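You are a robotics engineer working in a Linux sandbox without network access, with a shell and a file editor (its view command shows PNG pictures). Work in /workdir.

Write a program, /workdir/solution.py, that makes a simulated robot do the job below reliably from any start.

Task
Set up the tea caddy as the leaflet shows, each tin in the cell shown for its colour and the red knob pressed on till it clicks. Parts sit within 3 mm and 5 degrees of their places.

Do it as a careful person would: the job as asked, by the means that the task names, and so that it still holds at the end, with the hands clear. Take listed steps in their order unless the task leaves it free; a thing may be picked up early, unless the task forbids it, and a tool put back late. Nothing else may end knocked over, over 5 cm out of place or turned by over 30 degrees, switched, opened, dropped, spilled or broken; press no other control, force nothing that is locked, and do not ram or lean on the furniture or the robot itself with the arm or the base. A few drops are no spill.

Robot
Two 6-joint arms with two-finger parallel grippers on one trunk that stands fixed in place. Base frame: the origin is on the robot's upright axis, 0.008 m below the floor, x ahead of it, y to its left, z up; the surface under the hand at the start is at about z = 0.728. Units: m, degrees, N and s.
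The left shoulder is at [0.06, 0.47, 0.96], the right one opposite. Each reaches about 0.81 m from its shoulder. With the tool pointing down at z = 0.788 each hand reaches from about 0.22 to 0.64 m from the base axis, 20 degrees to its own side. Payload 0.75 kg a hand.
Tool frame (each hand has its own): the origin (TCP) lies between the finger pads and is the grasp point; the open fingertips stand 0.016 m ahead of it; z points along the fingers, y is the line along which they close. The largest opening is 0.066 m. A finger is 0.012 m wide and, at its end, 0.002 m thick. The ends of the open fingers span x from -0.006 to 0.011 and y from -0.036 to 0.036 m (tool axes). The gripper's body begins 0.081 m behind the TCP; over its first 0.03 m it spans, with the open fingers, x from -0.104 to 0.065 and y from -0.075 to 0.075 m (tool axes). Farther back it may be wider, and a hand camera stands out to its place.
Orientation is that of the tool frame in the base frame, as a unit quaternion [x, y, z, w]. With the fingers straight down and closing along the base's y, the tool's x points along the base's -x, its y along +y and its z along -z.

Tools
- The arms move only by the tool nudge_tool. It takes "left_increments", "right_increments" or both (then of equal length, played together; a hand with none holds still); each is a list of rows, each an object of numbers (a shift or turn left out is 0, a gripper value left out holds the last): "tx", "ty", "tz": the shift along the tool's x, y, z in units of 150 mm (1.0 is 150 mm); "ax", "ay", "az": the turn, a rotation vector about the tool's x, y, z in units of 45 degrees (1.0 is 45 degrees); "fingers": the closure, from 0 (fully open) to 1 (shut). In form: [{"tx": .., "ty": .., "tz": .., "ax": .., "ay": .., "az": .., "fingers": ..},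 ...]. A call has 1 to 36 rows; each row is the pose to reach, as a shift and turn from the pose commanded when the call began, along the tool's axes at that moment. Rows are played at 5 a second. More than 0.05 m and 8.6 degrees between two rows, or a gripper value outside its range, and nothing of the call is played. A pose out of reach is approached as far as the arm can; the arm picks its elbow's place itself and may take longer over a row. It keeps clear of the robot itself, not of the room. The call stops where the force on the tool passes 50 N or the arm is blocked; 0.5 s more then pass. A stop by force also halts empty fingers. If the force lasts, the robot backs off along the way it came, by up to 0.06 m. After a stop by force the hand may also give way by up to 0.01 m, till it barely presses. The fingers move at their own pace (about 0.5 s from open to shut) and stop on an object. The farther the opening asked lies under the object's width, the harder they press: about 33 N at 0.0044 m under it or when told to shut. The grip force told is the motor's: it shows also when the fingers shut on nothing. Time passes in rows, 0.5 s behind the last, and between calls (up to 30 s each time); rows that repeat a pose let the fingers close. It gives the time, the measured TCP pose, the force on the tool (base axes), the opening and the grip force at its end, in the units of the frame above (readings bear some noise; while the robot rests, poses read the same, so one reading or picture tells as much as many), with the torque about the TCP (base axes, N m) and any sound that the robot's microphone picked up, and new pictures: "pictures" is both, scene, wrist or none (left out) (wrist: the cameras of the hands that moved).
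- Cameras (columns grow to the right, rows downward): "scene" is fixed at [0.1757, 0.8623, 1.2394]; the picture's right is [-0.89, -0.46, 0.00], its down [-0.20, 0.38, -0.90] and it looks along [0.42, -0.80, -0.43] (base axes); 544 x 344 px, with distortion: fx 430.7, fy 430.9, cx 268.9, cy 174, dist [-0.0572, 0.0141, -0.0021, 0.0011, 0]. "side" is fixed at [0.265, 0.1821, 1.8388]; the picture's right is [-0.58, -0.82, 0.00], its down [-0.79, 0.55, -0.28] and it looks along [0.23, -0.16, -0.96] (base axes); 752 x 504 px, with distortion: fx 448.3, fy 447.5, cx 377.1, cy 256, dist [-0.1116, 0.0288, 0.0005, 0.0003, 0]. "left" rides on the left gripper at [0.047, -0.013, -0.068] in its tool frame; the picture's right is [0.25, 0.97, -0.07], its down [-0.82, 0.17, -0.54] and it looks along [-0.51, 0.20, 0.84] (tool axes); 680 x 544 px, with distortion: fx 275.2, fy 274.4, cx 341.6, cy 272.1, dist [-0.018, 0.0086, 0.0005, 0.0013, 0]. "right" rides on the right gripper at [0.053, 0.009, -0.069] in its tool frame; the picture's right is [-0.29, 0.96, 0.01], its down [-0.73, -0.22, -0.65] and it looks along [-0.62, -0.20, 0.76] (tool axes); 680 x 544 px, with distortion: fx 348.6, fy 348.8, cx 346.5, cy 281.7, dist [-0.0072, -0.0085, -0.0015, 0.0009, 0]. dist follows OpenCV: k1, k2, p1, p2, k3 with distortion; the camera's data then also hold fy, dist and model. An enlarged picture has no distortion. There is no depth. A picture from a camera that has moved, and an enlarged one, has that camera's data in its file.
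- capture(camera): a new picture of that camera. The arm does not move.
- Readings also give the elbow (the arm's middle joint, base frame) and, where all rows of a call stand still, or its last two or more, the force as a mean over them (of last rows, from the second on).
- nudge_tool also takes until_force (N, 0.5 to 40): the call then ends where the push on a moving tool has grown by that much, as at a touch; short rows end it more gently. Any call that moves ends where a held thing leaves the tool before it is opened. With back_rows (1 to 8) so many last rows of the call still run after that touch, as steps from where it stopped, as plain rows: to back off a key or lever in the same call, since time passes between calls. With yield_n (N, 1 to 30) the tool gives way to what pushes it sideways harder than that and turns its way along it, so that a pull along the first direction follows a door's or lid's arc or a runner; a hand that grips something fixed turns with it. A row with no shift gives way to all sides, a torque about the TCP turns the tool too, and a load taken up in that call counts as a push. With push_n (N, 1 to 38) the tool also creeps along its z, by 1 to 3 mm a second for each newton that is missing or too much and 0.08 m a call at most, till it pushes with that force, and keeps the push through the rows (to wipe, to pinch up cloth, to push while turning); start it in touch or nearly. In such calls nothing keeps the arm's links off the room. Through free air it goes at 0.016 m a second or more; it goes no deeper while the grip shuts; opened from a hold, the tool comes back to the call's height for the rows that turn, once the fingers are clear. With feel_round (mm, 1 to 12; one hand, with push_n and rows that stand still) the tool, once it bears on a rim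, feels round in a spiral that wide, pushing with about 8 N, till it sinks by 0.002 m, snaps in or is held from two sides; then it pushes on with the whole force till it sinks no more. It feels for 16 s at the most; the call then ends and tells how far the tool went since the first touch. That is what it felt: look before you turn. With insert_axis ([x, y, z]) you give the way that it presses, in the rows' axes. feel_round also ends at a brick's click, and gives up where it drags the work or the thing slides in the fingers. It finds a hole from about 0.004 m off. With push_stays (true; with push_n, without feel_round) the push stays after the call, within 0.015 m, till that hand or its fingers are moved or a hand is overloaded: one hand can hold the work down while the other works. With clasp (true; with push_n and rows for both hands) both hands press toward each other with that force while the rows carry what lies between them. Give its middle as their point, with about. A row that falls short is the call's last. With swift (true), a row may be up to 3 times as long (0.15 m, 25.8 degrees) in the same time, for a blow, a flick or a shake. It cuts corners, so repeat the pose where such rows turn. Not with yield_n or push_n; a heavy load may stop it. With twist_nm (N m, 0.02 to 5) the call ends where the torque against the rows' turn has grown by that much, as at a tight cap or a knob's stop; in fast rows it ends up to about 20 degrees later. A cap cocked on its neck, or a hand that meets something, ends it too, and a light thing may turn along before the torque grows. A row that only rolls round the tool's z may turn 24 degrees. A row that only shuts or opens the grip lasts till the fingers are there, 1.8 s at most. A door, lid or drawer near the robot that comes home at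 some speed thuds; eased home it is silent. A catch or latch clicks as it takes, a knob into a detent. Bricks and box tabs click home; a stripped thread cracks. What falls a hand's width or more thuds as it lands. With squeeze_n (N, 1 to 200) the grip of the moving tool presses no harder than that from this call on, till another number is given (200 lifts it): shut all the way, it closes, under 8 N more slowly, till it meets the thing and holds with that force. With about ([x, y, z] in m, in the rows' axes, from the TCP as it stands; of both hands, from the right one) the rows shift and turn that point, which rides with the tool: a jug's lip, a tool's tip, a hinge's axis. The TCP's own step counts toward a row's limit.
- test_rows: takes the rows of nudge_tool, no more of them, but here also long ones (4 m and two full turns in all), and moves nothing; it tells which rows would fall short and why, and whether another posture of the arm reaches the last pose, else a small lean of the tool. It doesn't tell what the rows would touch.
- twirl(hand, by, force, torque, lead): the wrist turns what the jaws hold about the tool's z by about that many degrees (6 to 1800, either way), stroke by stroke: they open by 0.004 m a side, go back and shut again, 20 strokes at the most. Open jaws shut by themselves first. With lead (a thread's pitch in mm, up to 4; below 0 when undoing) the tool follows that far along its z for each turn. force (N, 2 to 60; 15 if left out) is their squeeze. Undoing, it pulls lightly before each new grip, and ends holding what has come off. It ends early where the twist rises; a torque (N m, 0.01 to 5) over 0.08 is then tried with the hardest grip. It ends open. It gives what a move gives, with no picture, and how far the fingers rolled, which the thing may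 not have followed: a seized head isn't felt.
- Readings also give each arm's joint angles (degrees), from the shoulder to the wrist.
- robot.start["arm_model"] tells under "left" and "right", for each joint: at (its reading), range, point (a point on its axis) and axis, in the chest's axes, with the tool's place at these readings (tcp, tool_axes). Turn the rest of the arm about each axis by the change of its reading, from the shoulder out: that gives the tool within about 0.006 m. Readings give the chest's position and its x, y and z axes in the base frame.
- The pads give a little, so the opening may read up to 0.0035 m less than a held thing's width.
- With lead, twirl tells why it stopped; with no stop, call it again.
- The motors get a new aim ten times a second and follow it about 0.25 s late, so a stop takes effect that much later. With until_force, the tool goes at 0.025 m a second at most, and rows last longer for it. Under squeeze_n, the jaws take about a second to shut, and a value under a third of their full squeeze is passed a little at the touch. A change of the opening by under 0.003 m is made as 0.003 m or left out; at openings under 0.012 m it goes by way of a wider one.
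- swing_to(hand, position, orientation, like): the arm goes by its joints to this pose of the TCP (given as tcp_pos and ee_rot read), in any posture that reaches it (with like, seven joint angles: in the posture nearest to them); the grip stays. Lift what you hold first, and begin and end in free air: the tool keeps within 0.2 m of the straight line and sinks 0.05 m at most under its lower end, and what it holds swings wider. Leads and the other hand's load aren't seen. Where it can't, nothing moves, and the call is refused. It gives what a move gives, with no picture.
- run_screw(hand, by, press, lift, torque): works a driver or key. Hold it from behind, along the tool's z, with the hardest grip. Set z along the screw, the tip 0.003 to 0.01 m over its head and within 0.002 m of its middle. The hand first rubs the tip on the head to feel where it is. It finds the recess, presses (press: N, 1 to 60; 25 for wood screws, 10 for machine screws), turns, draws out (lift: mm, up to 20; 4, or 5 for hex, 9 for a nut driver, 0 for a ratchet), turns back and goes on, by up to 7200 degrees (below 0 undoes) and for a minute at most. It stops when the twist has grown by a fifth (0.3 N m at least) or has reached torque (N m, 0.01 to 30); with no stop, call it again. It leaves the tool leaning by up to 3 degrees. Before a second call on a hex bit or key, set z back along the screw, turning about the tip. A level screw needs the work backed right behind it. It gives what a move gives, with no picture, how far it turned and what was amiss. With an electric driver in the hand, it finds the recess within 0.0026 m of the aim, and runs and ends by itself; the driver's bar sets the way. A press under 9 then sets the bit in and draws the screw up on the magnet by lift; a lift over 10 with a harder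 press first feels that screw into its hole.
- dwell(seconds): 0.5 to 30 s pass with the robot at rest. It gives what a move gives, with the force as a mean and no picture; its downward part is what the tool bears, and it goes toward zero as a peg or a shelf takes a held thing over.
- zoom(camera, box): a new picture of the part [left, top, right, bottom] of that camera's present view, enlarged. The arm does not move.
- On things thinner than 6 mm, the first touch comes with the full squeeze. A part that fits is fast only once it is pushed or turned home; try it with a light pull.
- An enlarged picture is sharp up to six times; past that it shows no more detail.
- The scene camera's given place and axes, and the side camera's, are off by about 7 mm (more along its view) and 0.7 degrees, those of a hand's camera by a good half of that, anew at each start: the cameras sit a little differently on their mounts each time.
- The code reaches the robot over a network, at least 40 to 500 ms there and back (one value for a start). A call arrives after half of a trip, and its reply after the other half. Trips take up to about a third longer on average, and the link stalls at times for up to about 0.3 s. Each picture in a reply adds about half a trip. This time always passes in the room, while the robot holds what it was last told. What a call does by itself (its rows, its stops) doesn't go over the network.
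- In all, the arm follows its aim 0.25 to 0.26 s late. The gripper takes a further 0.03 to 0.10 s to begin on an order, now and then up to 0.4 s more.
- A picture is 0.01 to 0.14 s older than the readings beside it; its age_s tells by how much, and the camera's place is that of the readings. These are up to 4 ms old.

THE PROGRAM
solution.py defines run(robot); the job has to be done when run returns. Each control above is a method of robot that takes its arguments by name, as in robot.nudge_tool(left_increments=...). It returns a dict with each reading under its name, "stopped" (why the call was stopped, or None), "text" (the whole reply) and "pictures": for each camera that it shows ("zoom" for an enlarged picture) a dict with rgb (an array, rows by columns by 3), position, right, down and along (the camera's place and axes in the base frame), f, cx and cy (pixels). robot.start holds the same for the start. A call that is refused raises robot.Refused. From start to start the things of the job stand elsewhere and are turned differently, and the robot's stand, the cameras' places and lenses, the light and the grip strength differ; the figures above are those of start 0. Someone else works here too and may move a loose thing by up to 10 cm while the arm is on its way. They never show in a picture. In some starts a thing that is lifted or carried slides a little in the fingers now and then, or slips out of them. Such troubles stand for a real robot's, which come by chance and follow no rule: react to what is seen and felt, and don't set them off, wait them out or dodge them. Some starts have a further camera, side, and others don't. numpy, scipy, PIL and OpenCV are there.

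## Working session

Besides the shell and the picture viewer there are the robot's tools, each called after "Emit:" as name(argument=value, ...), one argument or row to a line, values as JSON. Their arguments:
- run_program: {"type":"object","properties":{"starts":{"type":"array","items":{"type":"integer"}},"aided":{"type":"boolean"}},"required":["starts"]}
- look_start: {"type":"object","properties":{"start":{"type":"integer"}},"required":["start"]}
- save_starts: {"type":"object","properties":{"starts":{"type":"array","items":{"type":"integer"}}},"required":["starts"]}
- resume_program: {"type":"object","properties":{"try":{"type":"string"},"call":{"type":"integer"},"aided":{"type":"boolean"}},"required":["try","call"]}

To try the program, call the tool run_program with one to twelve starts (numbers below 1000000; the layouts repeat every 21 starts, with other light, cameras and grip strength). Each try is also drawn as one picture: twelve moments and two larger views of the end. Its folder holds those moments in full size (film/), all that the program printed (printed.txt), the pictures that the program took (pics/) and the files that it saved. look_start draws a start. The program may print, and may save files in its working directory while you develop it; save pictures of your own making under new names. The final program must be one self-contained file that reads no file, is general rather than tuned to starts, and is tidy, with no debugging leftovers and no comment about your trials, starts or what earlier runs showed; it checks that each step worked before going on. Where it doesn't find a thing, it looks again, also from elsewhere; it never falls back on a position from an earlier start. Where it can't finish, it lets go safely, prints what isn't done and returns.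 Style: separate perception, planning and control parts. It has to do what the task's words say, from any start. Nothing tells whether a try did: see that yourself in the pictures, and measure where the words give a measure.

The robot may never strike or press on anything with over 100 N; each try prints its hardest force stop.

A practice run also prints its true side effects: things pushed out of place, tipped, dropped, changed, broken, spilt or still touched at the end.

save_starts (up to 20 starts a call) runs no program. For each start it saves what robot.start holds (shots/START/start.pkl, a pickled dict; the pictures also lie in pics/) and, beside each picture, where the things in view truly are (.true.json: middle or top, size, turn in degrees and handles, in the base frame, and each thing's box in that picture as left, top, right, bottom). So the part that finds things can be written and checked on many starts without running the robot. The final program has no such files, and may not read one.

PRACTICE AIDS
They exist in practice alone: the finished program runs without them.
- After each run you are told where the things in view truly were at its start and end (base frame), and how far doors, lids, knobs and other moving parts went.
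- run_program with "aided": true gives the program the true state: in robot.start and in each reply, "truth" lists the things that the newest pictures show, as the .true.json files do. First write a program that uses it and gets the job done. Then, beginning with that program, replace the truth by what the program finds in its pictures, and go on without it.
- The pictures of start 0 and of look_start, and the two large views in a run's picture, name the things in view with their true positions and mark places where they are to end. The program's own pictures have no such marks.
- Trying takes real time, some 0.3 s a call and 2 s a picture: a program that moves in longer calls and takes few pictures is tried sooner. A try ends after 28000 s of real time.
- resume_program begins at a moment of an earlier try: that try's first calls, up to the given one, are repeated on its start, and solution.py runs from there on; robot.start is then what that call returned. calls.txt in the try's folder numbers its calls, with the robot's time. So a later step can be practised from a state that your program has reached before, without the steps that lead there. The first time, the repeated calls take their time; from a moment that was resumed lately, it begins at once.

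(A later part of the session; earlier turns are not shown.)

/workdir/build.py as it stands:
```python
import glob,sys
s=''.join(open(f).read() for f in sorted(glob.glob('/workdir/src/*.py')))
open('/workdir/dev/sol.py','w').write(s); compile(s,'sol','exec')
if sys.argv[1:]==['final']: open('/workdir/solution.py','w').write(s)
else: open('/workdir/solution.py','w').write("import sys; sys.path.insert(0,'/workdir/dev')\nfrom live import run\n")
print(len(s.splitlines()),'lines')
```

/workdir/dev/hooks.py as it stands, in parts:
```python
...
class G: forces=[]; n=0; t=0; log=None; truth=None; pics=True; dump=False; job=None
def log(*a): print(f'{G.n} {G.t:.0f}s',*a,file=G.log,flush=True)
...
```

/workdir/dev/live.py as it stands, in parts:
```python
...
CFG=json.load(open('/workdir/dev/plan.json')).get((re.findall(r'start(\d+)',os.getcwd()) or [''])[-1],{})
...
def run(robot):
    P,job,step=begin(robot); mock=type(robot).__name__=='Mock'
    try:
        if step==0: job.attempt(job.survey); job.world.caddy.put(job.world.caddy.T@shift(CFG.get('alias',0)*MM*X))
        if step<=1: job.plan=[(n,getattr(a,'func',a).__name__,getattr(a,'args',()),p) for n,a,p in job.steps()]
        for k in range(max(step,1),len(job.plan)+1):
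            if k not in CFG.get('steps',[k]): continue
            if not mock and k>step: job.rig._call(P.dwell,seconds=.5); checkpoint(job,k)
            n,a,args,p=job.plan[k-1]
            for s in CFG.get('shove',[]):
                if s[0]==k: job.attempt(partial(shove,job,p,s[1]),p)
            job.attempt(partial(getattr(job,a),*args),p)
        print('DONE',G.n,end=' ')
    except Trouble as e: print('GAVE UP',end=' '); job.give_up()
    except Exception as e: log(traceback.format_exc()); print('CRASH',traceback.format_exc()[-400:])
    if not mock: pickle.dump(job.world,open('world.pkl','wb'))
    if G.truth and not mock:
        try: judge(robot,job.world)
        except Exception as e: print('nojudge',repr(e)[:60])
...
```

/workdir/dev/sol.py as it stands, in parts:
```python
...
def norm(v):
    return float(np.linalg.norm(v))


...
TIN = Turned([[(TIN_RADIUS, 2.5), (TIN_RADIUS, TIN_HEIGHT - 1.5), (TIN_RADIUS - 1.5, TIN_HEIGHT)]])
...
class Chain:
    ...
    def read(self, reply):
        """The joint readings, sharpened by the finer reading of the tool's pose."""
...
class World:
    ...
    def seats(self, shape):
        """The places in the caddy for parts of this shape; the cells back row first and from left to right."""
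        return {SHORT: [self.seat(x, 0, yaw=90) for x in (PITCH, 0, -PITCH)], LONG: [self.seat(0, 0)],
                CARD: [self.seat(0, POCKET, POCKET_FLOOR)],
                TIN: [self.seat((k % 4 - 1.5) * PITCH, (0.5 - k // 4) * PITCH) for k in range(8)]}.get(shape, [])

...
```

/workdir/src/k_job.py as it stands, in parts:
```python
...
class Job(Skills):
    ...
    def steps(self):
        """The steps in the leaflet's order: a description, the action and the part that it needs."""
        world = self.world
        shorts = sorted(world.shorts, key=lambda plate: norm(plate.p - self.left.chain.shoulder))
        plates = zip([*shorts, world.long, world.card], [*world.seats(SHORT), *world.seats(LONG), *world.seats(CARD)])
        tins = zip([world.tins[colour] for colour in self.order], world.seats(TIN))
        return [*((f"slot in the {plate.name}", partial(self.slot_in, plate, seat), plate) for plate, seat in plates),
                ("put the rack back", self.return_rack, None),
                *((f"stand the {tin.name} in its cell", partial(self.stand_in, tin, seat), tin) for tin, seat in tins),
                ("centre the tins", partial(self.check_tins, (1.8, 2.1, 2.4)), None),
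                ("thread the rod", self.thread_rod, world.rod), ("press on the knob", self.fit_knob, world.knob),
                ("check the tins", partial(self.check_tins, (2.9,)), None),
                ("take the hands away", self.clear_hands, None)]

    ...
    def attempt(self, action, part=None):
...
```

```bash
cd /workdir && sed -n 195,298p src/k_job.py; cat dev/plan063.json; cat runs/063_start410/printed.txt | tail -30
```

```text
                       or plan_drawing_away(self.planner, self.world.caddy, plate))
            if drawing:
                self.slide(drawing)
            else:
                self.lay_rod_aside(plate, 40 * MM)
            move = plan_lift(self.planner, plate)
            if move:
                break
        self.pick(needed(move, plate))

    def slot_in(self, plate, seat):
        """Lower a divider or the card into its grooves."""
        caddy = self.world.caddy
        foot = np.outer((-1, 0, 1), X) * plate.shape.vertices[:, 0].max() * plate.scale

        def seated():
            return plate.parent is caddy and plate.upright and any(
                np.abs(apply(plate.local, foot) - apply(T, foot)).max() < 2.8 * MM for T in spun(seat, 2))

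        if seated():
            return
        depth = RIM * MM * caddy.scale - seat[2, 3]
        hover = ((POST_TOP if plate.shape is LONG else RIM) * caddy.scale + 12) * MM
        move = self.plan_plate(plate, Station(twins(plate, caddy.T @ seat), hover * Z, thickness_of(plate) + 8 * MM))
        seat = inverse(caddy.T) @ move.poses[-1]
        focus = apply(move.poses[-1], np.vstack([foot + (depth + rise * MM) * Z for rise in (3, 25)]))
        self.fetch(move)
        self.post_watcher(move, focus)
        self.insert(move.arm, seat, depth, foot, focus)
        if apply(twist(self.leave_seated(move, seat, SEATED)), foot)[:, 2].max() > 2.5 * MM:
            raise Trouble(f"the {plate.name} isn't down")

    def return_rack(self):
        rack = self.world.rack
        if self.rack_home is not None and norm(rack.p - self.rack_home[:3, 3]) > 25 * MM:
            self.slide(needed(plan_slide(self.planner, [self.left], rack, self.rack_home), rack))

    def plan_small(self, arm, part, target):
        """A move for a tin or the knob; things are first stood elsewhere if that gives a better grip."""
        for bound in (20,) * 4 if part.parent else (4, 8, 12, 20, 20):
            move = plan_move(self.planner, arm, part, target, bound)
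            if move:
                return move
            giver = self.hand_for(part)
            self.park(giver is not arm and plan_handover(self.planner, giver, arm, part, target)
                      or plan_access(self.planner, giver, part, self.users_of(part)))
        raise Trouble(f"no grip for the {part.name}")

    def off_middle(self, tin, cell):
        return norm(tin.local[:3, 3] - cell[:3, 3]) if tin.parent is self.world.caddy and tin.upright else np.inf

    def stand_in(self, tin, cell):
        """Stand a tin in its cell, and take it up again while it stands too far from the middle."""
        for within in (1.3, 1.5, 1.7, 1.9, 2.2):
            if self.off_middle(tin, cell) > within * MM:
                self.lower_tin(tin, cell)
        if self.off_middle(tin, cell) > 2.6 * MM:
            raise Trouble(f"the {tin.name} stands off the middle of its cell")

    def lower_tin(self, tin, cell):
        arm, caddy, rig = self.hand_for(tin), self.world.caddy, self.rig
        inside = self.off_middle(tin, cell) < 15 * MM
        target = Station(spun(caddy.T @ cell), (TIN_HEIGHT * tin.scale + 20) * MM * Z, thickness_of(tin) + 8 * MM)
        move = self.plan_small(arm, tin, target)
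        seat = inverse(caddy.T) @ move.poses[-1]
        focus = apply(move.poses[-1], corners((-18, -18, 55), (18, 18, TIN_HEIGHT)) * MM * tin.scale)

        def goal(rise):
            return shift(rise * Z) @ caddy.T @ seat @ inverse(tin.local)

        (self.pick if inside else self.fetch)(move)
        self.post_watcher(move, focus)
        if not inside:
            self.align(arm, focus)
            for rise in (target.way_out[2] - 5 * MM, RIM * MM):
                rig.settle(arm, goal(rise), 2.5 * MM, tin.local[:3, 3])
        rig.settle(arm, goal(7 * MM), 2.5 * MM, tin.local[:3, 3])
        self.align(arm, focus, [tin])
        for within in np.geomspace(0.8, 2, 9) * MM:
            rig.follow({arm: arm.line(goal(2 * MM))})
            if norm(difference(shift(2 * MM * Z) @ caddy.T @ seat, tin.T)[:3] * (1, 1, 0.5)) < within:
                break
        self.leave_seated(move, seat, IN_CELL)

    def check_tins(self, limits):
        """Measure all the tins, since later work may have shifted one; each round has its limit (mm)."""
        caddy, tins = self.world.caddy, [self.world.tins[colour] for colour in self.order]
        cells = dict(zip(tins, self.world.seats(TIN)))
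        for tin in sorted(tins, key=lambda tin: not self.holder_of(tin)):
            if self.off_middle(tin, cells[tin]) > 15 * MM:
                self.stand_in(tin, cells[tin])
        for limit in limits:
            lids = np.array([tin.at(0, 0, TIN_HEIGHT + 2) for tin in tins])
            for arm in self.arms:
                self.watch(arm, lids, 0.26, 50, self.rig.other(arm).bodies)
            self.eyes.track(self.eyes.views(self.left, lids) + self.eyes.views(self.right, lids),
                            {caddy: PUSHED, **dict.fromkeys(tins, 0.5 * IN_CELL)}, tins)
            shifted = [tin for tin in tins if self.off_middle(tin, cells[tin]) > limit * MM]
            for tin in shifted:
                self.stand_in(tin, cells[tin])
            if not shifted:
                return

    # ---- the handle ----
{"401": {"alias": 65, "ram": 70}, "402": {"alias": -65, "ram": 45}, "403": {"alias": 35, "ram": 25}, "410": {"alias": -35, "ram": 90}, "404": {"alias": 95, "ram": 60}, "405": {"alias": -20, "ram": 35}}68  caddy unseen. track<size_up<reach_for<carry<br| 760  caddy unseen. track<track<track_held<align<lea| DONE 964 JUDGE n=16 worst teal tin 3.9 tinbelief 1.8
```

```bash
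cd /workdir; sed -n 1,48p dev/live.py; for f in runs/06[13]_start*/log.txt runs/05[5-9]_start*/log.txt; do [ -f $f ] && echo -n "$f " && grep -a "JUDGE.*tin" $f | python3 -c "
import sys,re,numpy as np
t=[];b=[]
for l in sys.stdin:
    m=re.findall(r'\[([^\]]*)\]',l); t.append([float(x) for x in m[0].split()][:2]); b.append([float(x) for x in m[1].split()][:2])
if t: print(len(t),'true %.1f belief %.1f'%(np.linalg.norm(t,axis=1).max(),np.linalg.norm(b,axis=1).max()))
else: print()
"; done
```

```text
from hooks import *
for n in ['survey','carry','slot_in','stand_in','park','slide','watch','thread_rod','fit_knob','touch','take','let_go','review','recover','check_tins','slip_on','lay_down','squeeze_handle','give_up']: announce(n)
def where(e): return '<'.join(f.name for f in traceback.extract_tb(e.__traceback__)[::-1] if 'sol.py' in f.filename and f.name!='attempt')
_ca=sol.calibrate_arms
def ca(chains,shots,w): pickle.dump((shots,),open('shots.pkl','wb')); return _ca(chains,shots,w)
sol.calibrate_arms=ca
def pr(s):
    e=sys.exc_info()[1]; s=re.sub(r'stopped in row.*left the tool.*','DROP',s); s=f'{G.n} {s[:90]} '+(where(e)[:32] if e and s[0]=='T' else ''); log('PRINT',s); print(s.replace("isn't where it was expected","unseen").replace('Trouble: the','').replace('Trouble: ',''),end='| ')
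sol.print=pr
def a_gone(eyes,r,c,views,bodies,update=False):
    if r or update: log('  gone',[b.name for b in r],'of',len(bodies))
    if r and G.pics and views: pickle.dump((views,bodies,eyes.world),open(f'gone_{G.n:04d}.pkl','wb')); mont([draw(x,bodies=eyes.world.known) for x in views],min(len(views),3),f'gone_{G.n:04d}.jpg')
wrapm(Eyes,'gone',a_gone)
_sup=Fit.support
def sup(s,*a,**k):
    r=_sup(s,*a,**k)
    if sys._getframe(1).f_code.co_name=='gone' and s.frames[0].name=='rack': log('  rackgone',sum(e.proof.sum() for e in s.edges),'%d %.2f'%r,v(difference(s.starts[0],s.frames[0].local)/U))
    return r
Fit.support=sup
wrapm(Search,'accept',lambda s,r,c,b:log('  found',b.name,v(b.p/MM),v(rotvec(b.T[:3,:3])/DEG)))
wrapm(Job,'leave_seated',lambda j,r,c,m,*a:log('SEATED',m.part.name,v(r/U)))
import os,json,re
CFG=json.load(open('/workdir/dev/plan.json')).get((re.findall(r'start(\d+)',os.getcwd()) or [''])[-1],{})
_follow=Rig.follow
def follow(rig,paths,widths=None):
    st=[f.name for f in traceback.extract_stack()]
    for arm,path in paths.items():
        for d in CFG.get('drop',[]):
            if arm.held and d[0] in arm.held.name and d[1] in st:
                CFG['drop'].remove(d); _follow(rig,{arm:path[:max(1,int(len(path)*d[2]))]}); log('TESTDROP',d,v(arm.held.middle/MM))
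                rig.grip({arm:min(arm.width+.012,.066)}); rig.grip({arm:0}); raise Stopped('TEST '+d[0][:4])
    for d in CFG.get('drop',[]):
        if d[0]=='caddy' and st[-2]=='carry':
            d[3]-=1
            if d[3]<0:
                CFG['drop'].remove(d); _follow(rig,{a:p[:max(1,int(len(p)*d[2]))] for a,p in paths.items()}); arm=getattr(rig,d[1]); log('TESTDROP',d)
                rig.grip({arm:.03}); rig.grip({arm:0}); raise Stopped('TEST')
    _follow(rig,paths,widths)
Rig.follow=follow
def a_locate(s,r,c,b,l):
    if G.pics and G.n>40: pickle.dump((s.views,b,s.world,c),open(f'loc_{G.n:04d}.pkl','wb')); mont([draw(x,bodies=[b],scene=s.world.known) for x in s.views],3,f'loc_{G.n:04d}.jpg')
wrapm(Search,"locate",a_locate,lambda s,b,l:b.T)
_feed=Rig.feed
def feed(rig,arm,goal,way,*a,**k):
    if CFG.get('ram') and sys._getframe(1).f_code.co_name=='lead_through':
        d=CFG.pop('ram'); log('TESTRAM',d); rig.follow({arm:arm.line(shift(-.011*Z-.002*way)@arm.tool.T)})
        return rig.play({arm:arm.aims_for(arm.line(shift(d*MM*way)@arm.tool.T,3*MM))})
    return _feed(rig,arm,goal,way,*a,**k)
runs/063_start401/log.txt 8 true 2.2 belief 1.5
runs/063_start402/log.txt 8 true 1.8 belief 1.3
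runs/063_start403/log.txt 8 true 1.4 belief 1.3
runs/063_start404/log.txt 8 true 2.2 belief 2.3
runs/063_start405/log.txt 8 true 1.6 belief 1.8
runs/063_start410/log.txt 8 true 3.9 belief 2.5
runs/055_start349/log.txt 
runs/056_start349/log.txt 
runs/058_start13/log.txt 
runs/058_start18/log.txt 
runs/058_start3/log.txt 
runs/058_start328/log.txt 
runs/058_start349/log.txt 
runs/058_start352/log.txt 
runs/058_start5/log.txt 
runs/058_start8/log.txt 
runs/059_start360/log.txt 8 true 2.5 belief 1.8
runs/059_start361/log.txt 8 true 1.9 belief 1.6
runs/059_start362/log.txt 8 true 1.4 belief 1.7
runs/059_start363/log.txt 8 true 2.0 belief 1.6
runs/059_start364/log.txt 8 true 1.9 belief 1.7
runs/059_start365/log.txt 8 true 1.7 belief 1.5
runs/059_start366/log.txt 8 true 1.8 belief 1.3
runs/059_start367/log.txt 8 true 1.9 belief 1.8
runs/059_start368/log.txt 8 true 1.8 belief 1.1
runs/059_start369/log.txt 8 true 1.9 belief 1.3
runs/059_start370/log.txt 8 true 1.7 belief 1.3
runs/059_start371/log.txt 8 true 1.6 belief 1.2
```

```bash
cd /workdir && PYTHONPATH=. python3 - <<'E'
from dev.ed import *
sub('k_job','partial(self.check_tins, (2.9,))','partial(self.check_tins, (2.2, 2.5))')
s=open('dev/live.py').read()
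s=s.replace("        print('DONE',G.n,end=' ')","""        for k in CFG.get('regrip',[]):
            t=job.world.tins[job.order[k]]; log('TESTREGRIP',t.name); job.attempt(partial(job.lower_tin,t,job.world.seats(TIN)[k]),t)
        if CFG.get('regrip'): job.attempt(partial(job.check_tins,(2.2,2.5))); job.attempt(job.clear_hands)
        print('DONE',G.n,end=' ')""")
open('dev/live.py','w').write(s)
import json
json.dump({"394":{"regrip":[0,1,2,3,4,5,6,7]},"395":{"regrip":[7,6,5,4,3,2,1,0]},"396":{"regrip":[0,3,4,7,1,6]},"397":{"regrip":[0,3,4,7,2,5]},"398":{"ram":90},"410":{"alias":-35,"ram":90}},open('dev/plan.json','w'))
E
cp dev/plan.json dev/plan064.json; python3 build.py; sed -n 455,560p src/k_job.py
```

```text
3172 lines
            self.retire(arm)

    # ---- the order of the work, and what to do about trouble ----

    def steps(self):
        """The steps in the leaflet's order: a description, the action and the part that it needs."""
        world = self.world
        shorts = sorted(world.shorts, key=lambda plate: norm(plate.p - self.left.chain.shoulder))
        plates = zip([*shorts, world.long, world.card], [*world.seats(SHORT), *world.seats(LONG), *world.seats(CARD)])
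        tins = zip([world.tins[colour] for colour in self.order], world.seats(TIN))
        return [*((f"slot in the {plate.name}", partial(self.slot_in, plate, seat), plate) for plate, seat in plates),
                ("put the rack back", self.return_rack, None),
                *((f"stand the {tin.name} in its cell", partial(self.stand_in, tin, seat), tin) for tin, seat in tins),
                ("centre the tins", partial(self.check_tins, (1.8, 2.1, 2.4)), None),
                ("thread the rod", self.thread_rod, world.rod), ("press on the knob", self.fit_knob, world.knob),
                ("check the tins", partial(self.check_tins, (2.2, 2.5)), None),
                ("take the hands away", self.clear_hands, None)]

    def prepare(self, part):
        """Before work on a part the caddy is near, and the hands hold nothing else, nor by a grip that failed."""
        for arm in self.arms:
            failing = self.planner.variety and part.shape in (TIN, KNOB)
            if arm.held and (arm.held is not part or failing or (part is self.world.knob and arm is self.right)):
                if arm.held.shape in (TIN, KNOB):
                    self.park(plan_access(self.planner, arm, arm.held, self.users_of(arm.held)))
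                else:
                    self.lay_down(arm)
        if part.shape in (SHORT, LONG) and part.parent is None and not plan_lift(self.planner, part):
            self.free_plate(part)
        if self.world.knob.parent is not self.world.rod and (part is self.world.knob or self.world.rod_to_go is None):
            self.bring_caddy()

    def recover(self, trouble, part):
        """Back out of the work and find out how things stand now."""
        if isinstance(trouble, Stopped):
            self.part_hands()
        for arm in sorted(self.arms, key=lambda arm: bool(arm.held)):
            if arm.held:
                with contextlib.suppress(Unseen):
                    self.check_hold(arm)
            self.withdraw(arm)
        if not self.surveyed:
            return
        if self.world.missing and self.planner.variety and not any(arm.held for arm in self.arms):
            return self.survey()
        for arm in self.arms if self.planner.variety else ():
            self.stand_back(arm)
        body = next(iter(self.world.missing), trouble.body if isinstance(trouble, Unseen) else part)
        if body and not self.holder_of(body):
            self.review(body, isinstance(trouble, Unseen))

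    def attempt(self, action, part=None):
        troubles = []
        while len(troubles) < ATTEMPTS:
            repeats = sum(str(trouble) == str(troubles[-1]) for trouble in troubles[:-1])
            self.planner.variety = min(repeats, 3)
            try:
                if troubles:
                    self.recover(troubles[-1], part)
                if part:
                    self.prepare(part)
                return action()
            except FAULTS as trouble:
                troubles.append(trouble)
                print(f"Trouble: {trouble}.")
        raise troubles[-1]

    def lay_down(self, arm, avoid=()):
        """Lower what the hand holds onto a free part of the table, and let go; a rod in a post is left there."""
        width = min(arm.width + 20 * MM, OPENING)
        self.withdraw(arm)
        goal = None if self.threading(arm) else plan_laying(self.planner, arm, avoid)
        if goal is not None:
            self.hover(arm, goal, 45 * MM * Z)
            self.rig.feed(arm, goal, -Z, force=2.0)
        self.let_go(arm, width)

    def give_up(self):
        for arm in self.arms:
            with contextlib.suppress(*FAULTS):
                if arm.held:
                    self.lay_down(arm)
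                self.retire(arm)

    def work(self):
        steps = [("find the parts and set up the caddy", self.survey, None)]
        try:
            self.attempt(self.survey)
            steps = self.steps()
            while steps:
                self.attempt(*steps[0][1:])
                steps.pop(0)
            print("The caddy is set up, and the knob has clicked.")
        except FAULTS as trouble:
            self.give_up()
            print(f"Stopped because {trouble}. Not done: {', '.join(name for name, _, _ in steps)}.")


def run(robot):
    Job(robot).work()
```

Emit:
run_program(
  starts=[394,395,396,397,398,410],
  aided=true,
)

```text
start 394: the program ran to its end; ended at 1416 s after 1052 calls; force stops 0; side effects: none; picture: runs/064_start394/film.png
truly, at the start (base frame, m): tea caddy middle [0.584, -0.062, 0.791], turned -90.0 degrees; short divider middle [0.463, 0.266, 0.745], turned -64.0 degrees; short divider middle [0.497, 0.283, 0.745], turned -64.0 degrees; short divider middle [0.531, 0.299, 0.745], turned -64.0 degrees; long divider middle [0.565, 0.316, 0.745], turned -64.0 degrees; tea menu card middle [0.599, 0.332, 0.779], turned -64.0 degrees; assam tea tin middle [0.646, -0.398, 0.757], turned -117.0 degrees; green tea tin middle [0.582, -0.486, 0.757], turned -105.0 degrees; chamomile tea tin middle [0.587, -0.285, 0.757], turned -49.0 degrees; mint tea tin middle [0.49, -0.381, 0.757], turned -105.0 degrees; rooibos tea tin middle [0.709, -0.152, 0.757], turned -83.0 degrees; berry tea tin middle [0.412, -0.367, 0.757], turned -34.0 degrees; jasmine tea tin middle [0.33, -0.331, 0.757], turned -134.0 degrees; chai tea tin middle [0.387, -0.436, 0.757], turned -53.0 degrees; caddy handle middle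 [0.439, -0.052, 0.739], turned 1.0 degrees; handle knob middle [0.445, -0.286, 0.727], turned -79.0 degrees
truly, at the end (base frame, m): tea caddy middle [0.304, 0.022, 0.791], turned -90.0 degrees; short divider middle [0.299, -0.04, 0.745], turned -180.0 degrees; short divider middle [0.298, 0.021, 0.745], turned 0.0 degrees; short divider middle [0.298, 0.083, 0.745], turned -180.0 degrees; long divider middle [0.299, 0.021, 0.745], turned 90.0 degrees; tea menu card middle [0.372, 0.023, 0.799], turned -90.0 degrees; assam tea tin middle [0.266, 0.113, 0.764], turned -70.0 degrees; green tea tin middle [0.267, 0.051, 0.764], turned -60.0 degrees; chamomile tea tin middle [0.268, -0.008, 0.764], turned -19.0 degrees; mint tea tin middle [0.269, -0.07, 0.764], turned -166.0 degrees; rooibos tea tin middle [0.328, 0.114, 0.764], turned -65.0 degrees; berry tea tin middle [0.329, 0.054, 0.764], turned 158.0 degrees; jasmine tea tin middle [0.33, -0.009, 0.764], turned 46.0 degrees; chai tea tin middle [0.329, -0.07, 0.764], turned -143.0 degrees; caddy handle middle [0.298, 0.018, 0.843], turned 0.0 degrees; handle knob middle [0.297, 0.172, 0.843], turned 0.0 degrees
444  red tin unseen. track<size_up<reach_for<pick<fet| DONE 1048 JUDGE n=16 worst card 2.5 tinbelief 1.1

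start 395: the program ran to its end; ended at 1819 s after 1165 calls; force stops 0; side effects: none; picture: runs/064_start395/film.png
truly, at the start (base frame, m): tea caddy middle [0.582, -0.119, 0.805], turned -118.0 degrees; short divider middle [0.436, 0.274, 0.757], turned -94.0 degrees; short divider middle [0.476, 0.27, 0.757], turned -94.0 degrees; short divider middle [0.515, 0.267, 0.757], turned -94.0 degrees; long divider middle [0.554, 0.264, 0.757], turned -94.0 degrees; tea menu card middle [0.594, 0.261, 0.792], turned -94.0 degrees; assam tea tin middle [0.595, -0.309, 0.77], turned -99.0 degrees; green tea tin middle [0.712, -0.264, 0.77], turned -77.0 degrees; chamomile tea tin middle [0.615, -0.503, 0.77], turned -54.0 degrees; mint tea tin middle [0.337, -0.354, 0.77], turned -122.0 degrees; rooibos tea tin middle [0.374, -0.521, 0.77], turned -76.0 degrees; berry tea tin middle [0.481, -0.386, 0.77], turned -64.0 degrees; jasmine tea tin middle [0.671, -0.424, 0.77], turned -81.0 degrees; chai tea tin middle [0.565, -0.394, 0.77], turned -105.0 degrees; caddy handle middle [0.422, 0.0, 0.745], turned 153.0 degrees; handle knob middle [0.306, -0.219, 0.738], turned -117.0 degrees
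truly, at the end (base frame, m): tea caddy middle [0.295, 0.039, 0.805], turned -90.0 degrees; short divider middle [0.29, -0.025, 0.757], turned 0.0 degrees; short divider middle [0.29, 0.039, 0.757], turned 0.0 degrees; short divider middle [0.289, 0.103, 0.757], turned 0.0 degrees; long divider middle [0.29, 0.04, 0.757], turned -90.0 degrees; tea menu card middle [0.364, 0.04, 0.814], turned -90.0 degrees; assam tea tin middle [0.257, 0.134, 0.778], turned -54.0 degrees; green tea tin middle [0.259, 0.071, 0.778], turned -32.0 degrees; chamomile tea tin middle [0.257, 0.006, 0.778], turned -9.0 degrees; mint tea tin middle [0.258, -0.057, 0.778], turned 164.0 degrees; rooibos tea tin middle [0.32, 0.135, 0.778], turned -163.0 degrees; berry tea tin middle [0.32, 0.072, 0.778], turned 130.0 degrees; jasmine tea tin middle [0.321, 0.007, 0.778], turned -50.0 degrees; chai tea tin middle [0.322, -0.056, 0.778], turned 151.0 degrees; caddy handle middle [0.289, 0.036, 0.86], turned -180.0 degrees; handle knob middle [0.288, 0.196, 0.86], turned -180.0 degrees
294  orange tin has swivelled in the fingers. track_held<align<lower_tin<stand| DONE 1161 JUDGE n=16 worst green tin 1.6 tinbelief 0.9

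start 396: the program ran to its end; ended at 1480 s after 1072 calls; force stops 0; side effects: none; picture: runs/064_start396/film.png
truly, at the start (base frame, m): tea caddy middle [0.575, 0.031, 0.793], turned -91.0 degrees; short divider middle [0.505, 0.352, 0.744], turned -85.0 degrees; short divider middle [0.544, 0.356, 0.744], turned -85.0 degrees; short divider middle [0.584, 0.359, 0.744], turned -85.0 degrees; long divider middle [0.624, 0.357, 0.744], turned -86.0 degrees; tea menu card middle [0.664, 0.365, 0.78], turned -85.0 degrees; assam tea tin middle [0.682, -0.363, 0.757], turned -132.0 degrees; green tea tin middle [0.437, -0.389, 0.757], turned -142.0 degrees; chamomile tea tin middle [0.709, -0.188, 0.757], turned -34.0 degrees; mint tea tin middle [0.634, -0.217, 0.757], turned -97.0 degrees; rooibos tea tin middle [0.51, -0.365, 0.757], turned -86.0 degrees; berry tea tin middle [0.496, -0.253, 0.757], turned -66.0 degrees; jasmine tea tin middle [0.335, -0.244, 0.757], turned -120.0 degrees; chai tea tin middle [0.611, -0.333, 0.757], turned -72.0 degrees; caddy handle middle [0.424, 0.015, 0.738], turned -173.0 degrees; handle knob middle [0.306, -0.024, 0.725], turned -73.0 degrees
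truly, at the end (base frame, m): tea caddy middle [0.284, 0.002, 0.793], turned -89.0 degrees; short divider middle [0.279, -0.063, 0.744], turned -179.0 degrees; short divider middle [0.278, 0.002, 0.744], turned 1.0 degrees; short divider middle [0.278, 0.067, 0.744], turned 1.0 degrees; long divider middle [0.278, 0.002, 0.744], turned -89.0 degrees; tea menu card middle [0.354, 0.003, 0.802], turned -89.0 degrees; assam tea tin middle [0.246, 0.098, 0.765], turned -134.0 degrees; green tea tin middle [0.247, 0.034, 0.765], turned -108.0 degrees; chamomile tea tin middle [0.247, -0.03, 0.765], turned 79.0 degrees; mint tea tin middle [0.247, -0.095, 0.765], turned 172.0 degrees; rooibos tea tin middle [0.312, 0.099, 0.765], turned 170.0 degrees; berry tea tin middle [0.311, 0.034, 0.765], turned -70.0 degrees; jasmine tea tin middle [0.311, -0.029, 0.765], turned -135.0 degrees; chai tea tin middle [0.312, -0.095, 0.765], turned -176.0 degrees; caddy handle middle [0.278, -0.002, 0.848], turned -179.0 degrees; handle knob middle [0.277, 0.16, 0.848], turned -179.0 degrees
336 DROP play<follow<travel<hover<fetch<l| DONE 1068 JUDGE n=16 worst orange tin 2.3 tinbelief 0.8

start 397: the program ran to its end; ended at 1252 s after 905 calls; force stops 0; side effects: none; picture: runs/064_start397/film.png
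truly, at the start (base frame, m): tea caddy middle [0.572, -0.029, 0.796], turned -95.0 degrees; short divider middle [0.417, 0.301, 0.75], turned -114.0 degrees; short divider middle [0.455, 0.298, 0.75], turned -114.0 degrees; short divider middle [0.49, 0.282, 0.75], turned -114.0 degrees; long divider middle [0.524, 0.267, 0.75], turned -114.0 degrees; tea menu card middle [0.558, 0.252, 0.783], turned -114.0 degrees; assam tea tin middle [0.744, -0.302, 0.762], turned -92.0 degrees; green tea tin middle [0.571, -0.458, 0.762], turned -139.0 degrees; chamomile tea tin middle [0.643, -0.437, 0.762], turned -32.0 degrees; mint tea tin middle [0.398, -0.338, 0.762], turned -95.0 degrees; rooibos tea tin middle [0.687, -0.161, 0.762], turned -73.0 degrees; berry tea tin middle [0.62, -0.247, 0.762], turned -38.0 degrees; jasmine tea tin middle [0.296, -0.3, 0.762], turned -113.0 degrees; chai tea tin middle [0.532, -0.336, 0.762], turned -114.0 degrees; caddy handle middle [0.415, -0.02, 0.744], turned -172.0 degrees; handle knob middle [0.466, -0.291, 0.732], turned -81.0 degrees
truly, at the end (base frame, m): tea caddy middle [0.28, 0.02, 0.796], turned -89.0 degrees; short divider middle [0.275, -0.041, 0.75], turned -180.0 degrees; short divider middle [0.274, 0.02, 0.75], turned -180.0 degrees; short divider middle [0.274, 0.081, 0.75], turned -180.0 degrees; long divider middle [0.274, 0.02, 0.75], turned -90.0 degrees; tea menu card middle [0.346, 0.02, 0.804], turned -89.0 degrees; assam tea tin middle [0.243, 0.111, 0.769], turned -17.0 degrees; green tea tin middle [0.244, 0.05, 0.769], turned -94.0 degrees; chamomile tea tin middle [0.244, -0.011, 0.769], turned 12.0 degrees; mint tea tin middle [0.245, -0.071, 0.769], turned -155.0 degrees; rooibos tea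 tin middle [0.302, 0.113, 0.769], turned -58.0 degrees; berry tea tin middle [0.305, 0.052, 0.769], turned -24.0 degrees; jasmine tea tin middle [0.305, -0.008, 0.769], turned 65.0 degrees; chai tea tin middle [0.306, -0.071, 0.769], turned 141.0 degrees; caddy handle middle [0.274, 0.017, 0.848], turned -180.0 degrees; handle knob middle [0.272, 0.169, 0.848], turned 1.0 degrees
326  purple tin unseen. track<size_up<reach_for<pick<fet| DONE 901 JUDGE n=16 worst orange tin 2.2 tinbelief 1.1

start 398: the program ran to its end; ended at 1488 s after 1002 calls; force stops 0; side effects: none; picture: runs/064_start398/film.png
truly, at the start (base frame, m): tea caddy middle [0.616, 0.052, 0.8], turned -84.0 degrees; short divider middle [0.398, 0.317, 0.754], turned -80.0 degrees; short divider middle [0.433, 0.335, 0.754], turned -80.0 degrees; short divider middle [0.471, 0.341, 0.754], turned -80.0 degrees; long divider middle [0.508, 0.348, 0.754], turned -80.0 degrees; tea menu card middle [0.545, 0.354, 0.788], turned -80.0 degrees; assam tea tin middle [0.548, -0.279, 0.766], turned -106.0 degrees; green tea tin middle [0.691, -0.268, 0.766], turned -131.0 degrees; chamomile tea tin middle [0.535, -0.206, 0.766], turned -28.0 degrees; mint tea tin middle [0.374, -0.205, 0.766], turned -103.0 degrees; rooibos tea tin middle [0.721, -0.212, 0.766], turned -67.0 degrees; berry tea tin middle [0.598, -0.341, 0.766], turned -80.0 degrees; jasmine tea tin middle [0.404, -0.305, 0.766], turned -80.0 degrees; chai tea tin middle [0.732, -0.313, 0.766], turned -89.0 degrees; caddy handle middle [0.432, 0.048, 0.748], turned -170.0 degrees; handle knob middle [0.438, -0.226, 0.735], turned -67.0 degrees
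truly, at the end (base frame, m): tea caddy middle [0.284, 0.024, 0.8], turned -90.0 degrees; short divider middle [0.279, -0.038, 0.754], turned 180.0 degrees; short divider middle [0.279, 0.024, 0.754], turned 0.0 degrees; short divider middle [0.279, 0.086, 0.754], turned 0.0 degrees; long divider middle [0.278, 0.024, 0.754], turned -90.0 degrees; tea menu card middle [0.351, 0.025, 0.809], turned -90.0 degrees; assam tea tin middle [0.251, 0.116, 0.773], turned -75.0 degrees; green tea tin middle [0.25, 0.055, 0.773], turned -116.0 degrees; chamomile tea tin middle [0.248, -0.007, 0.773], turned 2.0 degrees; mint tea tin middle [0.247, -0.071, 0.773], turned 167.0 degrees; rooibos tea tin middle [0.31, 0.116, 0.773], turned 50.0 degrees; berry tea tin middle [0.31, 0.054, 0.773], turned -50.0 degrees; jasmine tea tin middle [0.31, -0.008, 0.773], turned -80.0 degrees; chai tea tin middle [0.309, -0.071, 0.773], turned -74.0 degrees; caddy handle middle [0.279, 0.021, 0.853], turned 180.0 degrees; handle knob middle [0.279, 0.175, 0.853], turned 180.0 degrees
565 DROP play<follow<travel<hover<fetch<l| 575  green tin lies another way round. size_up<reach_for<pick<fetch<par| 586  green tin lies another way round. size_up<reach_for<pick<fetch<par| 768  caddy unseen. track<track<track_held<align<lea| DONE 998 JUDGE n=16 worst teal tin 3.0 tinbelief 1.0

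start 410: the program ran to its end; ended at 1766 s after 1232 calls; force stops 0; side effects: none; picture: runs/064_start410/film.png
truly, at the start (base frame, m): tea caddy middle [0.617, 0.07, 0.802], turned -84.0 degrees; short divider middle [0.451, 0.394, 0.751], turned -63.0 degrees; short divider middle [0.489, 0.413, 0.751], turned -63.0 degrees; short divider middle [0.526, 0.432, 0.751], turned -63.0 degrees; long divider middle [0.564, 0.452, 0.751], turned -63.0 degrees; tea menu card middle [0.601, 0.471, 0.788], turned -63.0 degrees; assam tea tin middle [0.447, -0.298, 0.764], turned -131.0 degrees; green tea tin middle [0.653, -0.339, 0.764], turned -111.0 degrees; chamomile tea tin middle [0.753, -0.227, 0.764], turned -58.0 degrees; mint tea tin middle [0.379, -0.19, 0.764], turned -98.0 degrees; rooibos tea tin middle [0.584, -0.221, 0.764], turned -52.0 degrees; berry tea tin middle [0.693, -0.133, 0.764], turned -88.0 degrees; jasmine tea tin middle [0.662, -0.246, 0.764], turned -100.0 degrees; chai tea tin middle [0.544, -0.128, 0.764], turned -79.0 degrees; caddy handle middle [0.43, 0.053, 0.744], turned -159.0 degrees; handle knob middle [0.464, -0.196, 0.73], turned -116.0 degrees
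truly, at the end (base frame, m): tea caddy middle [0.279, 0.001, 0.802], turned -92.0 degrees; short divider middle [0.271, -0.068, 0.751], turned 178.0 degrees; short divider middle [0.273, 0.002, 0.751], turned -2.0 degrees; short divider middle [0.276, 0.071, 0.751], turned -2.0 degrees; long divider middle [0.273, 0.002, 0.751], turned -92.0 degrees; tea menu card middle [0.354, -0.002, 0.812], turned -92.0 degrees; assam tea tin middle [0.244, 0.107, 0.772], turned 32.0 degrees; green tea tin middle [0.241, 0.037, 0.772], turned 24.0 degrees; chamomile tea tin middle [0.24, -0.032, 0.772], turned -16.0 degrees; mint tea tin middle [0.235, -0.1, 0.772], turned 136.0 degrees; rooibos tea tin middle [0.31, 0.104, 0.772], turned -38.0 degrees; berry tea tin middle [0.308, 0.035, 0.772], turned -88.0 degrees; jasmine tea tin middle [0.306, -0.034, 0.772], turned -70.0 degrees; chai tea tin middle [0.303, -0.104, 0.772], turned 69.0 degrees; caddy handle middle [0.272, -0.002, 0.861], turned -2.0 degrees; handle knob middle [0.279, 0.17, 0.861], turned -2.0 degrees
67  caddy unseen. track<size_up<reach_for<carry<br| 750  caddy unseen. track<track<track_held<align<lea| 918  rod doesn't go in. lead_through<thread_rod| DONE 1228 JUDGE n=16 worst knob 6.0 tinbelief 0.9
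```

```bash
cd /workdir && cp bak/solution_062.py solution.py; grep -a JUDGE runs/064_start410/log.txt; grep -a JUDGE runs/064_start398/log.txt; grep -a -n "PRINT\|>>" runs/064_start410/log.txt | awk -F' ' '{print}' | sed -n 1,400p | tail -70 | cut -c1-150
```

```text
1228 1765s JUDGE caddy true [0.4 -0.4 -0.1] belief [0.0 0.0 0.0]
1228 1765s JUDGE short divider true [1.3 0.4 0.0] belief [0.6 -0.2 -0.7]
1228 1765s JUDGE short divider true [-0.3 -0.2 0.0] belief [-0.2 0.8 -0.6]
1228 1765s JUDGE short divider true [-1.0 0.3 0.0] belief [0.3 0.8 -0.7]
1228 1765s JUDGE long divider true [-0.3 -0.2 0.0] belief [0.1 -0.5 -1.0]
1228 1765s JUDGE card true [0.7 1.0 0.3] belief [0.5 -0.6 1.0]
1228 1765s JUDGE rod true [-5.8 -1.2 0.0] belief [0.0 0.0 0.0]
1228 1765s JUDGE red tin true [-1.6 1.2 -1.9] belief [-1.3 0.9 0.2]
1228 1765s JUDGE orange tin true [-1.1 -1.1 -1.9] belief [-0.8 -1.2 0.4]
1228 1765s JUDGE yellow tin true [0.7 2.3 -1.9] belief [0.3 1.9 0.3]
1228 1765s JUDGE green tin true [0.0 0.8 -1.9] belief [0.2 0.8 0.3]
1228 1765s JUDGE teal tin true [0.4 -0.2 -1.9] belief [-0.4 0.2 0.2]
1228 1765s JUDGE purple tin true [-0.4 -0.6 -1.9] belief [-0.4 -0.5 0.5]
1228 1765s JUDGE white tin true [0.2 -0.0 -1.9] belief [0.7 -0.1 0.2]
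1228 1765s JUDGE black tin true [1.9 -0.5 -1.9] belief [1.1 -0.2 0.2]
1228 1765s JUDGE knob true [-6.0 -0.5 0.1] belief [0.0 0.0 0.0]
998 1488s JUDGE caddy true [-0.0 -0.3 0.0] belief [0.0 0.0 0.0]
998 1488s JUDGE short divider true [0.5 0.4 -0.0] belief [0.0 0.6 -0.7]
998 1488s JUDGE short divider true [0.0 0.3 -0.0] belief [-0.4 -0.7 -0.5]
998 1488s JUDGE short divider true [-0.5 0.2 -0.0] belief [0.4 -0.1 -0.5]
998 1488s JUDGE long divider true [0.0 -0.7 -0.0] belief [0.8 -0.5 -0.7]
998 1488s JUDGE card true [-1.1 0.5 0.4] belief [0.3 0.7 -1.0]
998 1488s JUDGE rod true [-0.1 0.1 0.5] belief [0.0 0.0 0.0]
998 1488s JUDGE red tin true [0.3 2.9 -1.6] belief [0.5 1.9 0.1]
998 1488s JUDGE orange tin true [0.2 0.4 -1.6] belief [0.1 0.2 0.1]
998 1488s JUDGE yellow tin true [0.3 0.1 -1.6] belief [0.1 -0.3 0.4]
998 1488s JUDGE green tin true [-0.2 2.0 -1.6] belief [0.1 1.4 0.4]
998 1488s JUDGE teal tin true [2.9 -0.8 -1.6] belief [2.1 -0.3 0.4]
998 1488s JUDGE purple tin true [0.7 0.5 -1.6] belief [1.2 0.6 0.4]
998 1488s JUDGE white tin true [1.2 0.6 -1.6] belief [1.2 0.4 0.3]
998 1488s JUDGE black tin true [2.7 -0.3 -1.6] belief [1.9 -0.4 0.2]
998 1488s JUDGE knob true [0.4 -0.3 0.7] belief [0.0 0.0 0.0]
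71:67 128s PRINT 67 Trouble: the caddy isn't where it was expected. track<size_up<reach_for<carry<br
983:750 1140s PRINT 750 Trouble: the caddy isn't where it was expected. track<track<track_held<align<lea
1284:918 1340s PRINT 918 Trouble: the rod doesn't go in. lead_through<thread_rod
```

```bash
cd /workdir && sed -n 298,455p src/k_job.py
```

```text
    # ---- the handle ----

    def lead_through(self, move, face):
        """Lead the rod through the post whose near face lies at this x of the caddy.

        The caddy slides away when the rod catches, so the stretches start short and each is checked by eye.
        """
        arm, rod, caddy, rig = move.arm, move.part, self.world.caddy, self.rig
        seat, tip = inverse(caddy.T) @ move.poses[-1], ROD_LENGTH * MM * rod.scale * Z
        depth, shoulder = face * MM * caddy.scale - apply(seat, tip)[0], (ROD_STUB + 3) * MM * rod.scale
        focus = caddy.outside(corners((face + 3, -10, HOLE - 10), (face + 40, 10, HOLE + 10)) * MM)

        def to_go():
            return (inverse(caddy.T) @ rod.T - seat)[0, 3]

        def goal(back):
            aside = min(catches // 2, 1.5) * MM * turn(X * 2.4 * catches) @ Z * (back > depth - shoulder - 10 * MM)
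            return caddy.T @ shift(back * X + aside) @ seat @ inverse(rod.local)

        self.post_watcher(move, focus)
        self.align(arm, focus)
        for catches in range(8):
            if to_go() > depth - shoulder / 2:
                rig.settle(arm, goal(depth + 7 * MM), 2.5 * MM, apply(rod.local, tip))
                self.align(arm, focus)
            rig.settle(arm, goal(min(to_go() + 5 * MM, depth + 2.5 * MM)), 1.1 * MM, apply(rod.local, tip))
            aimed, stretch = to_go(), 8 * MM
            while to_go() < aimed + 3.5 * MM:
                if to_go() < 3 * MM:
                    return
                if to_go() > depth - shoulder:
                    aimed = depth - shoulder - 5 * MM
                else:
                    aimed, stretch = to_go() - stretch, min(3 * stretch, 60 * MM)
                aimed = aimed if aimed > 6 * MM else -0.5 * MM
                rig.feed(arm, goal(aimed), -caddy.T[:3, 0], apply(rod.local, tip))
                rig.relax(arm)
                self.align(arm, focus, [rod])
        raise Trouble("the rod doesn't go in")

    def plan_rod(self):
        """The two hands' moves with the rod; a fallen one is first drawn clear, and a badly held one laid down."""
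        world, rod = self.world, self.world.rod
        for bound in (3 if rod.middle[2] < world.table + 14 * MM else 20, 20, 20, 20):
            moves = plan_threading(self.planner, world.caddy, rod, bound + self.planner.variety)
            if moves:
                return moves
            drawing = (not self.right.held and world.rod_to_go is None
                       and plan_drawing_clear(self.planner, self.right, rod))
            if drawing:
                self.slide(drawing)
            elif self.right.held:
                self.lay_down(self.right)
        raise Trouble("no grip for the rod")

    def thread_rod(self):
        """The right hand leads the rod through its post; the left takes it over and leads it through the other."""
        world, caddy, rod, left, right = self.world, self.world.caddy, self.world.rod, self.left, self.right
        if rod.parent is caddy and world.rod_to_go is not None and world.rod_to_go < 5:
            return
        if not left.held:
            first, second = self.plan_rod()
            if first:
                (self.fetch if world.rod_to_go is None else self.pick)(first)
                right.exit = unit(first.target.way_out), (first.poses[-1] @ first.grip)[:3, 3] + first.target.way_out
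                self.lead_through(first, LENGTH + POST)
            rod.local = rod.local @ pose(turn(Z * yaw_of(inverse(rod.T) @ second.poses[-1])))
            above = Station([rod.T], -45 * MM * (rod.T @ second.grip)[:3, 2], second.target.width)
            if right.held:
                self.take_over(left, second.grip, above)
            else:
                self.reach_for(left, rod, second.grip, above, LYING_ROUND)
                self.take(left, rod, second.grip)
                left.exit = None
        move = plan_rod_home(self.planner, caddy, rod)
        seat = inverse(caddy.T) @ move.poses[-1]
        self.lead_through(move, -LENGTH)
        self.leave_seated(move, seat, THREADED)

    def touch(self, arm, part, z, facing):
        """Bring the fingertips close to the end face of the rod or the knob."""
        move, rod = plan_touch(self.planner, arm, part, z, facing), self.world.rod
        grip = inverse(part.T) @ move.poses[0] @ move.grip
        self.hover(arm, part.T @ grip, move.source.way_out, OPENING)
        self.eyes.track(self.eyes.views(arm), {self.world.caddy: PUSHED, rod: THREADED}, [rod])
        self.rig.grip({arm: move.source.width})
        self.rig.settle(arm, shift(0.1 * move.source.way_out) @ part.T @ grip, 1.5 * MM)
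        return grip

    def slip_on(self, on_stub):
        """Feel lightly for the stub with the knob's bore; on_stub gives the tool's pose at a distance from home."""
        left, knob, rod, axis = self.left, self.world.knob, self.world.rod, self.world.rod.T[:3, 2]
        for misses in range(7):
            self.check_hold(left)
            self.track_held(left, self.eyes.views(left), {self.world.caddy: PUSHED, rod: THREADED}, [rod, knob], 0.3)
            aside = shift(min(misses // 2, 2) * MM * turn(axis * 2.4 * misses) @ Z)
            self.rig.settle(left, aside @ on_stub(15 * MM), 0.9 * MM, knob.local[:3, 3])
            if self.rig.feed(left, aside @ on_stub(4 * MM), -axis, knob.local[:3, 3],
                             force=2.0, stride=4 * MM) < 3 * MM:
                return
            self.move_by(left, 14 * MM * axis)
        raise Trouble("the knob doesn't go onto the rod")

    def squeeze_handle(self, goals):
        """Press knob and rod together ever harder, until the knob clicks."""
        rig, axis = self.rig, self.world.rod.T[:3, 2]
        joints = {arm: arm.line(goal)[-1] for arm, goal in goals.items()}
        try:
            for force in (0, 2, *range(4, 29, 3)):
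                rig.ease({arm: arm.pressing_aim(-force * arm.chain.side * axis, q=q) for arm, q in joints.items()})
                if rig.clicks or rig.reply["left_force"] @ axis > 33:
                    break
        finally:
            rig.relax(*self.arms)

    def fit_knob(self):
        """The left hand presses the knob on while the right one backs the rod's head."""
        rig, left, right = self.rig, self.left, self.right
        caddy, knob, rod = self.world.caddy, self.world.knob, self.world.rod
        seat = shift((ROD_LENGTH - ROD_STUB) * MM * rod.scale * Z)

        def home():
            """The rod's pose when its head lies against the post."""
            return rod.T @ shift(difference(rod.local, rod_seat(caddy))[2] * Z)

        def on_stub(back):
            return home() @ shift(back * Z) @ seat @ inverse(knob.local)

        if knob.parent is not rod:
            target = Station(spun(home() @ seat), 50 * MM * rod.T[:3, 2], thickness_of(knob) + 16 * MM,
                             crowd=pressing_room())
            move = self.plan_small(left, knob, target)
            seat = inverse(home()) @ move.poses[-1]
            focus = apply(move.poses[-1], corners((-14, -14, 2), (14, 14, 50)) * MM)
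            self.fetch(move)
            self.post_watcher(move, focus)
            self.align(left, focus)
            rig.settle(left, on_stub(32 * MM), 2 * MM, knob.local[:3, 3])
            self.align(left, focus)
            backing = self.touch(right, rod, 0, -1)
            rig.feed(right, home() @ shift(-MM * Z) @ backing, rod.T[:3, 2], force=1.5)
            rig.clicks = 0
            self.slip_on(on_stub)
            self.squeeze_handle({left: on_stub(3 * MM), right: home() @ backing})
            self.let_go(left, target.width, rod)
            knob.local = seat
        elif not rig.clicks:
            backing, pressing = self.touch(right, rod, 0, -1), self.touch(left, knob, KNOB_HEIGHT, 1)
            self.squeeze_handle({left: home() @ knob.local @ pressing, right: home() @ backing})
        for arm in self.arms:
            self.withdraw(arm)
        if not rig.clicks:
            self.eyes.track(self.eyes.views(left), {caddy: PUSHED, knob: THREADED})
            raise Trouble("the knob hasn't clicked")

    def clear_hands(self):
        for arm in self.arms:
            self.retire(arm)
```

```bash
cd /workdir && grep -n "IN_CELL" src/*.py | head -5; python3 - <<'E'
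import glob,re,numpy as np
np.set_printoptions(precision=2,suppress=True)
D={};TB=[]
for f in sorted(glob.glob('runs/059_*/log.txt')+glob.glob('runs/06[34]_*/log.txt')):
    for l in open(f,errors='ignore'):
        if 'JUDGE' in l and ' tin ' in l:
            m=re.findall(r'\[([^\]]*)\]',l); t=np.array(m[0].split(),float)[:2]; b=np.array(m[1].split(),float)[:2]
            D.setdefault(l.split()[3],[]).append(np.r_[t-b,t]); TB.append(np.r_[t,b])
for k in 'red green yellow teal orange purple white black'.split():
    a=np.array(D[k]); print(k,len(a),'err',a[:,:2].mean(0),a[:,:2].std(0),'true',a[:,2:].mean(0),a[:,2:].std(0))
TB=np.array(TB)
for i in (0,1): print(np.polyfit(TB[:,i],TB[:,2+i],1),np.polyfit(TB[:,2+i],TB[:,i],1))
E
```

```text
src/j_skills.py:16:IN_CELL = spreads((2, 2, 0.5), (0.2, 0.2, 0))
src/k_job.py:277:        self.leave_seated(move, seat, IN_CELL)
src/k_job.py:291:                            {caddy: PUSHED, **dict.fromkeys(tins, 0.5 * IN_CELL)}, tins)
red 24 err [-0.4   0.32] [0.38 0.35] true [-0.61  0.47] [0.79 1.  ]
green 24 err [-0.21  0.1 ] [0.27 0.33] true [0.13 0.31] [0.63 0.78]
yellow 24 err [-0.03  0.12] [0.46 0.32] true [0.07 0.44] [0.76 0.79]
teal 24 err [0.26 0.  ] [0.51 0.35] true [0.57 0.11] [1.21 0.6 ]
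orange 24 err [-0.35  0.18] [0.4  0.37] true [-0.53  0.25] [0.61 0.87]
purple 24 err [-0.3  -0.14] [0.43 0.32] true [-0.45  0.18] [0.84 0.78]
white 24 err [-0.05  0.05] [0.42 0.34] true [-0.05  0.3 ] [0.87 0.56]
black 24 err [ 0.25 -0.21] [0.59 0.26] true [0.53 0.1 ] [1.15 0.48]
[0.71 0.09] [ 1.04 -0.11]
[0.78 0.  ] [0.98 0.06]
```

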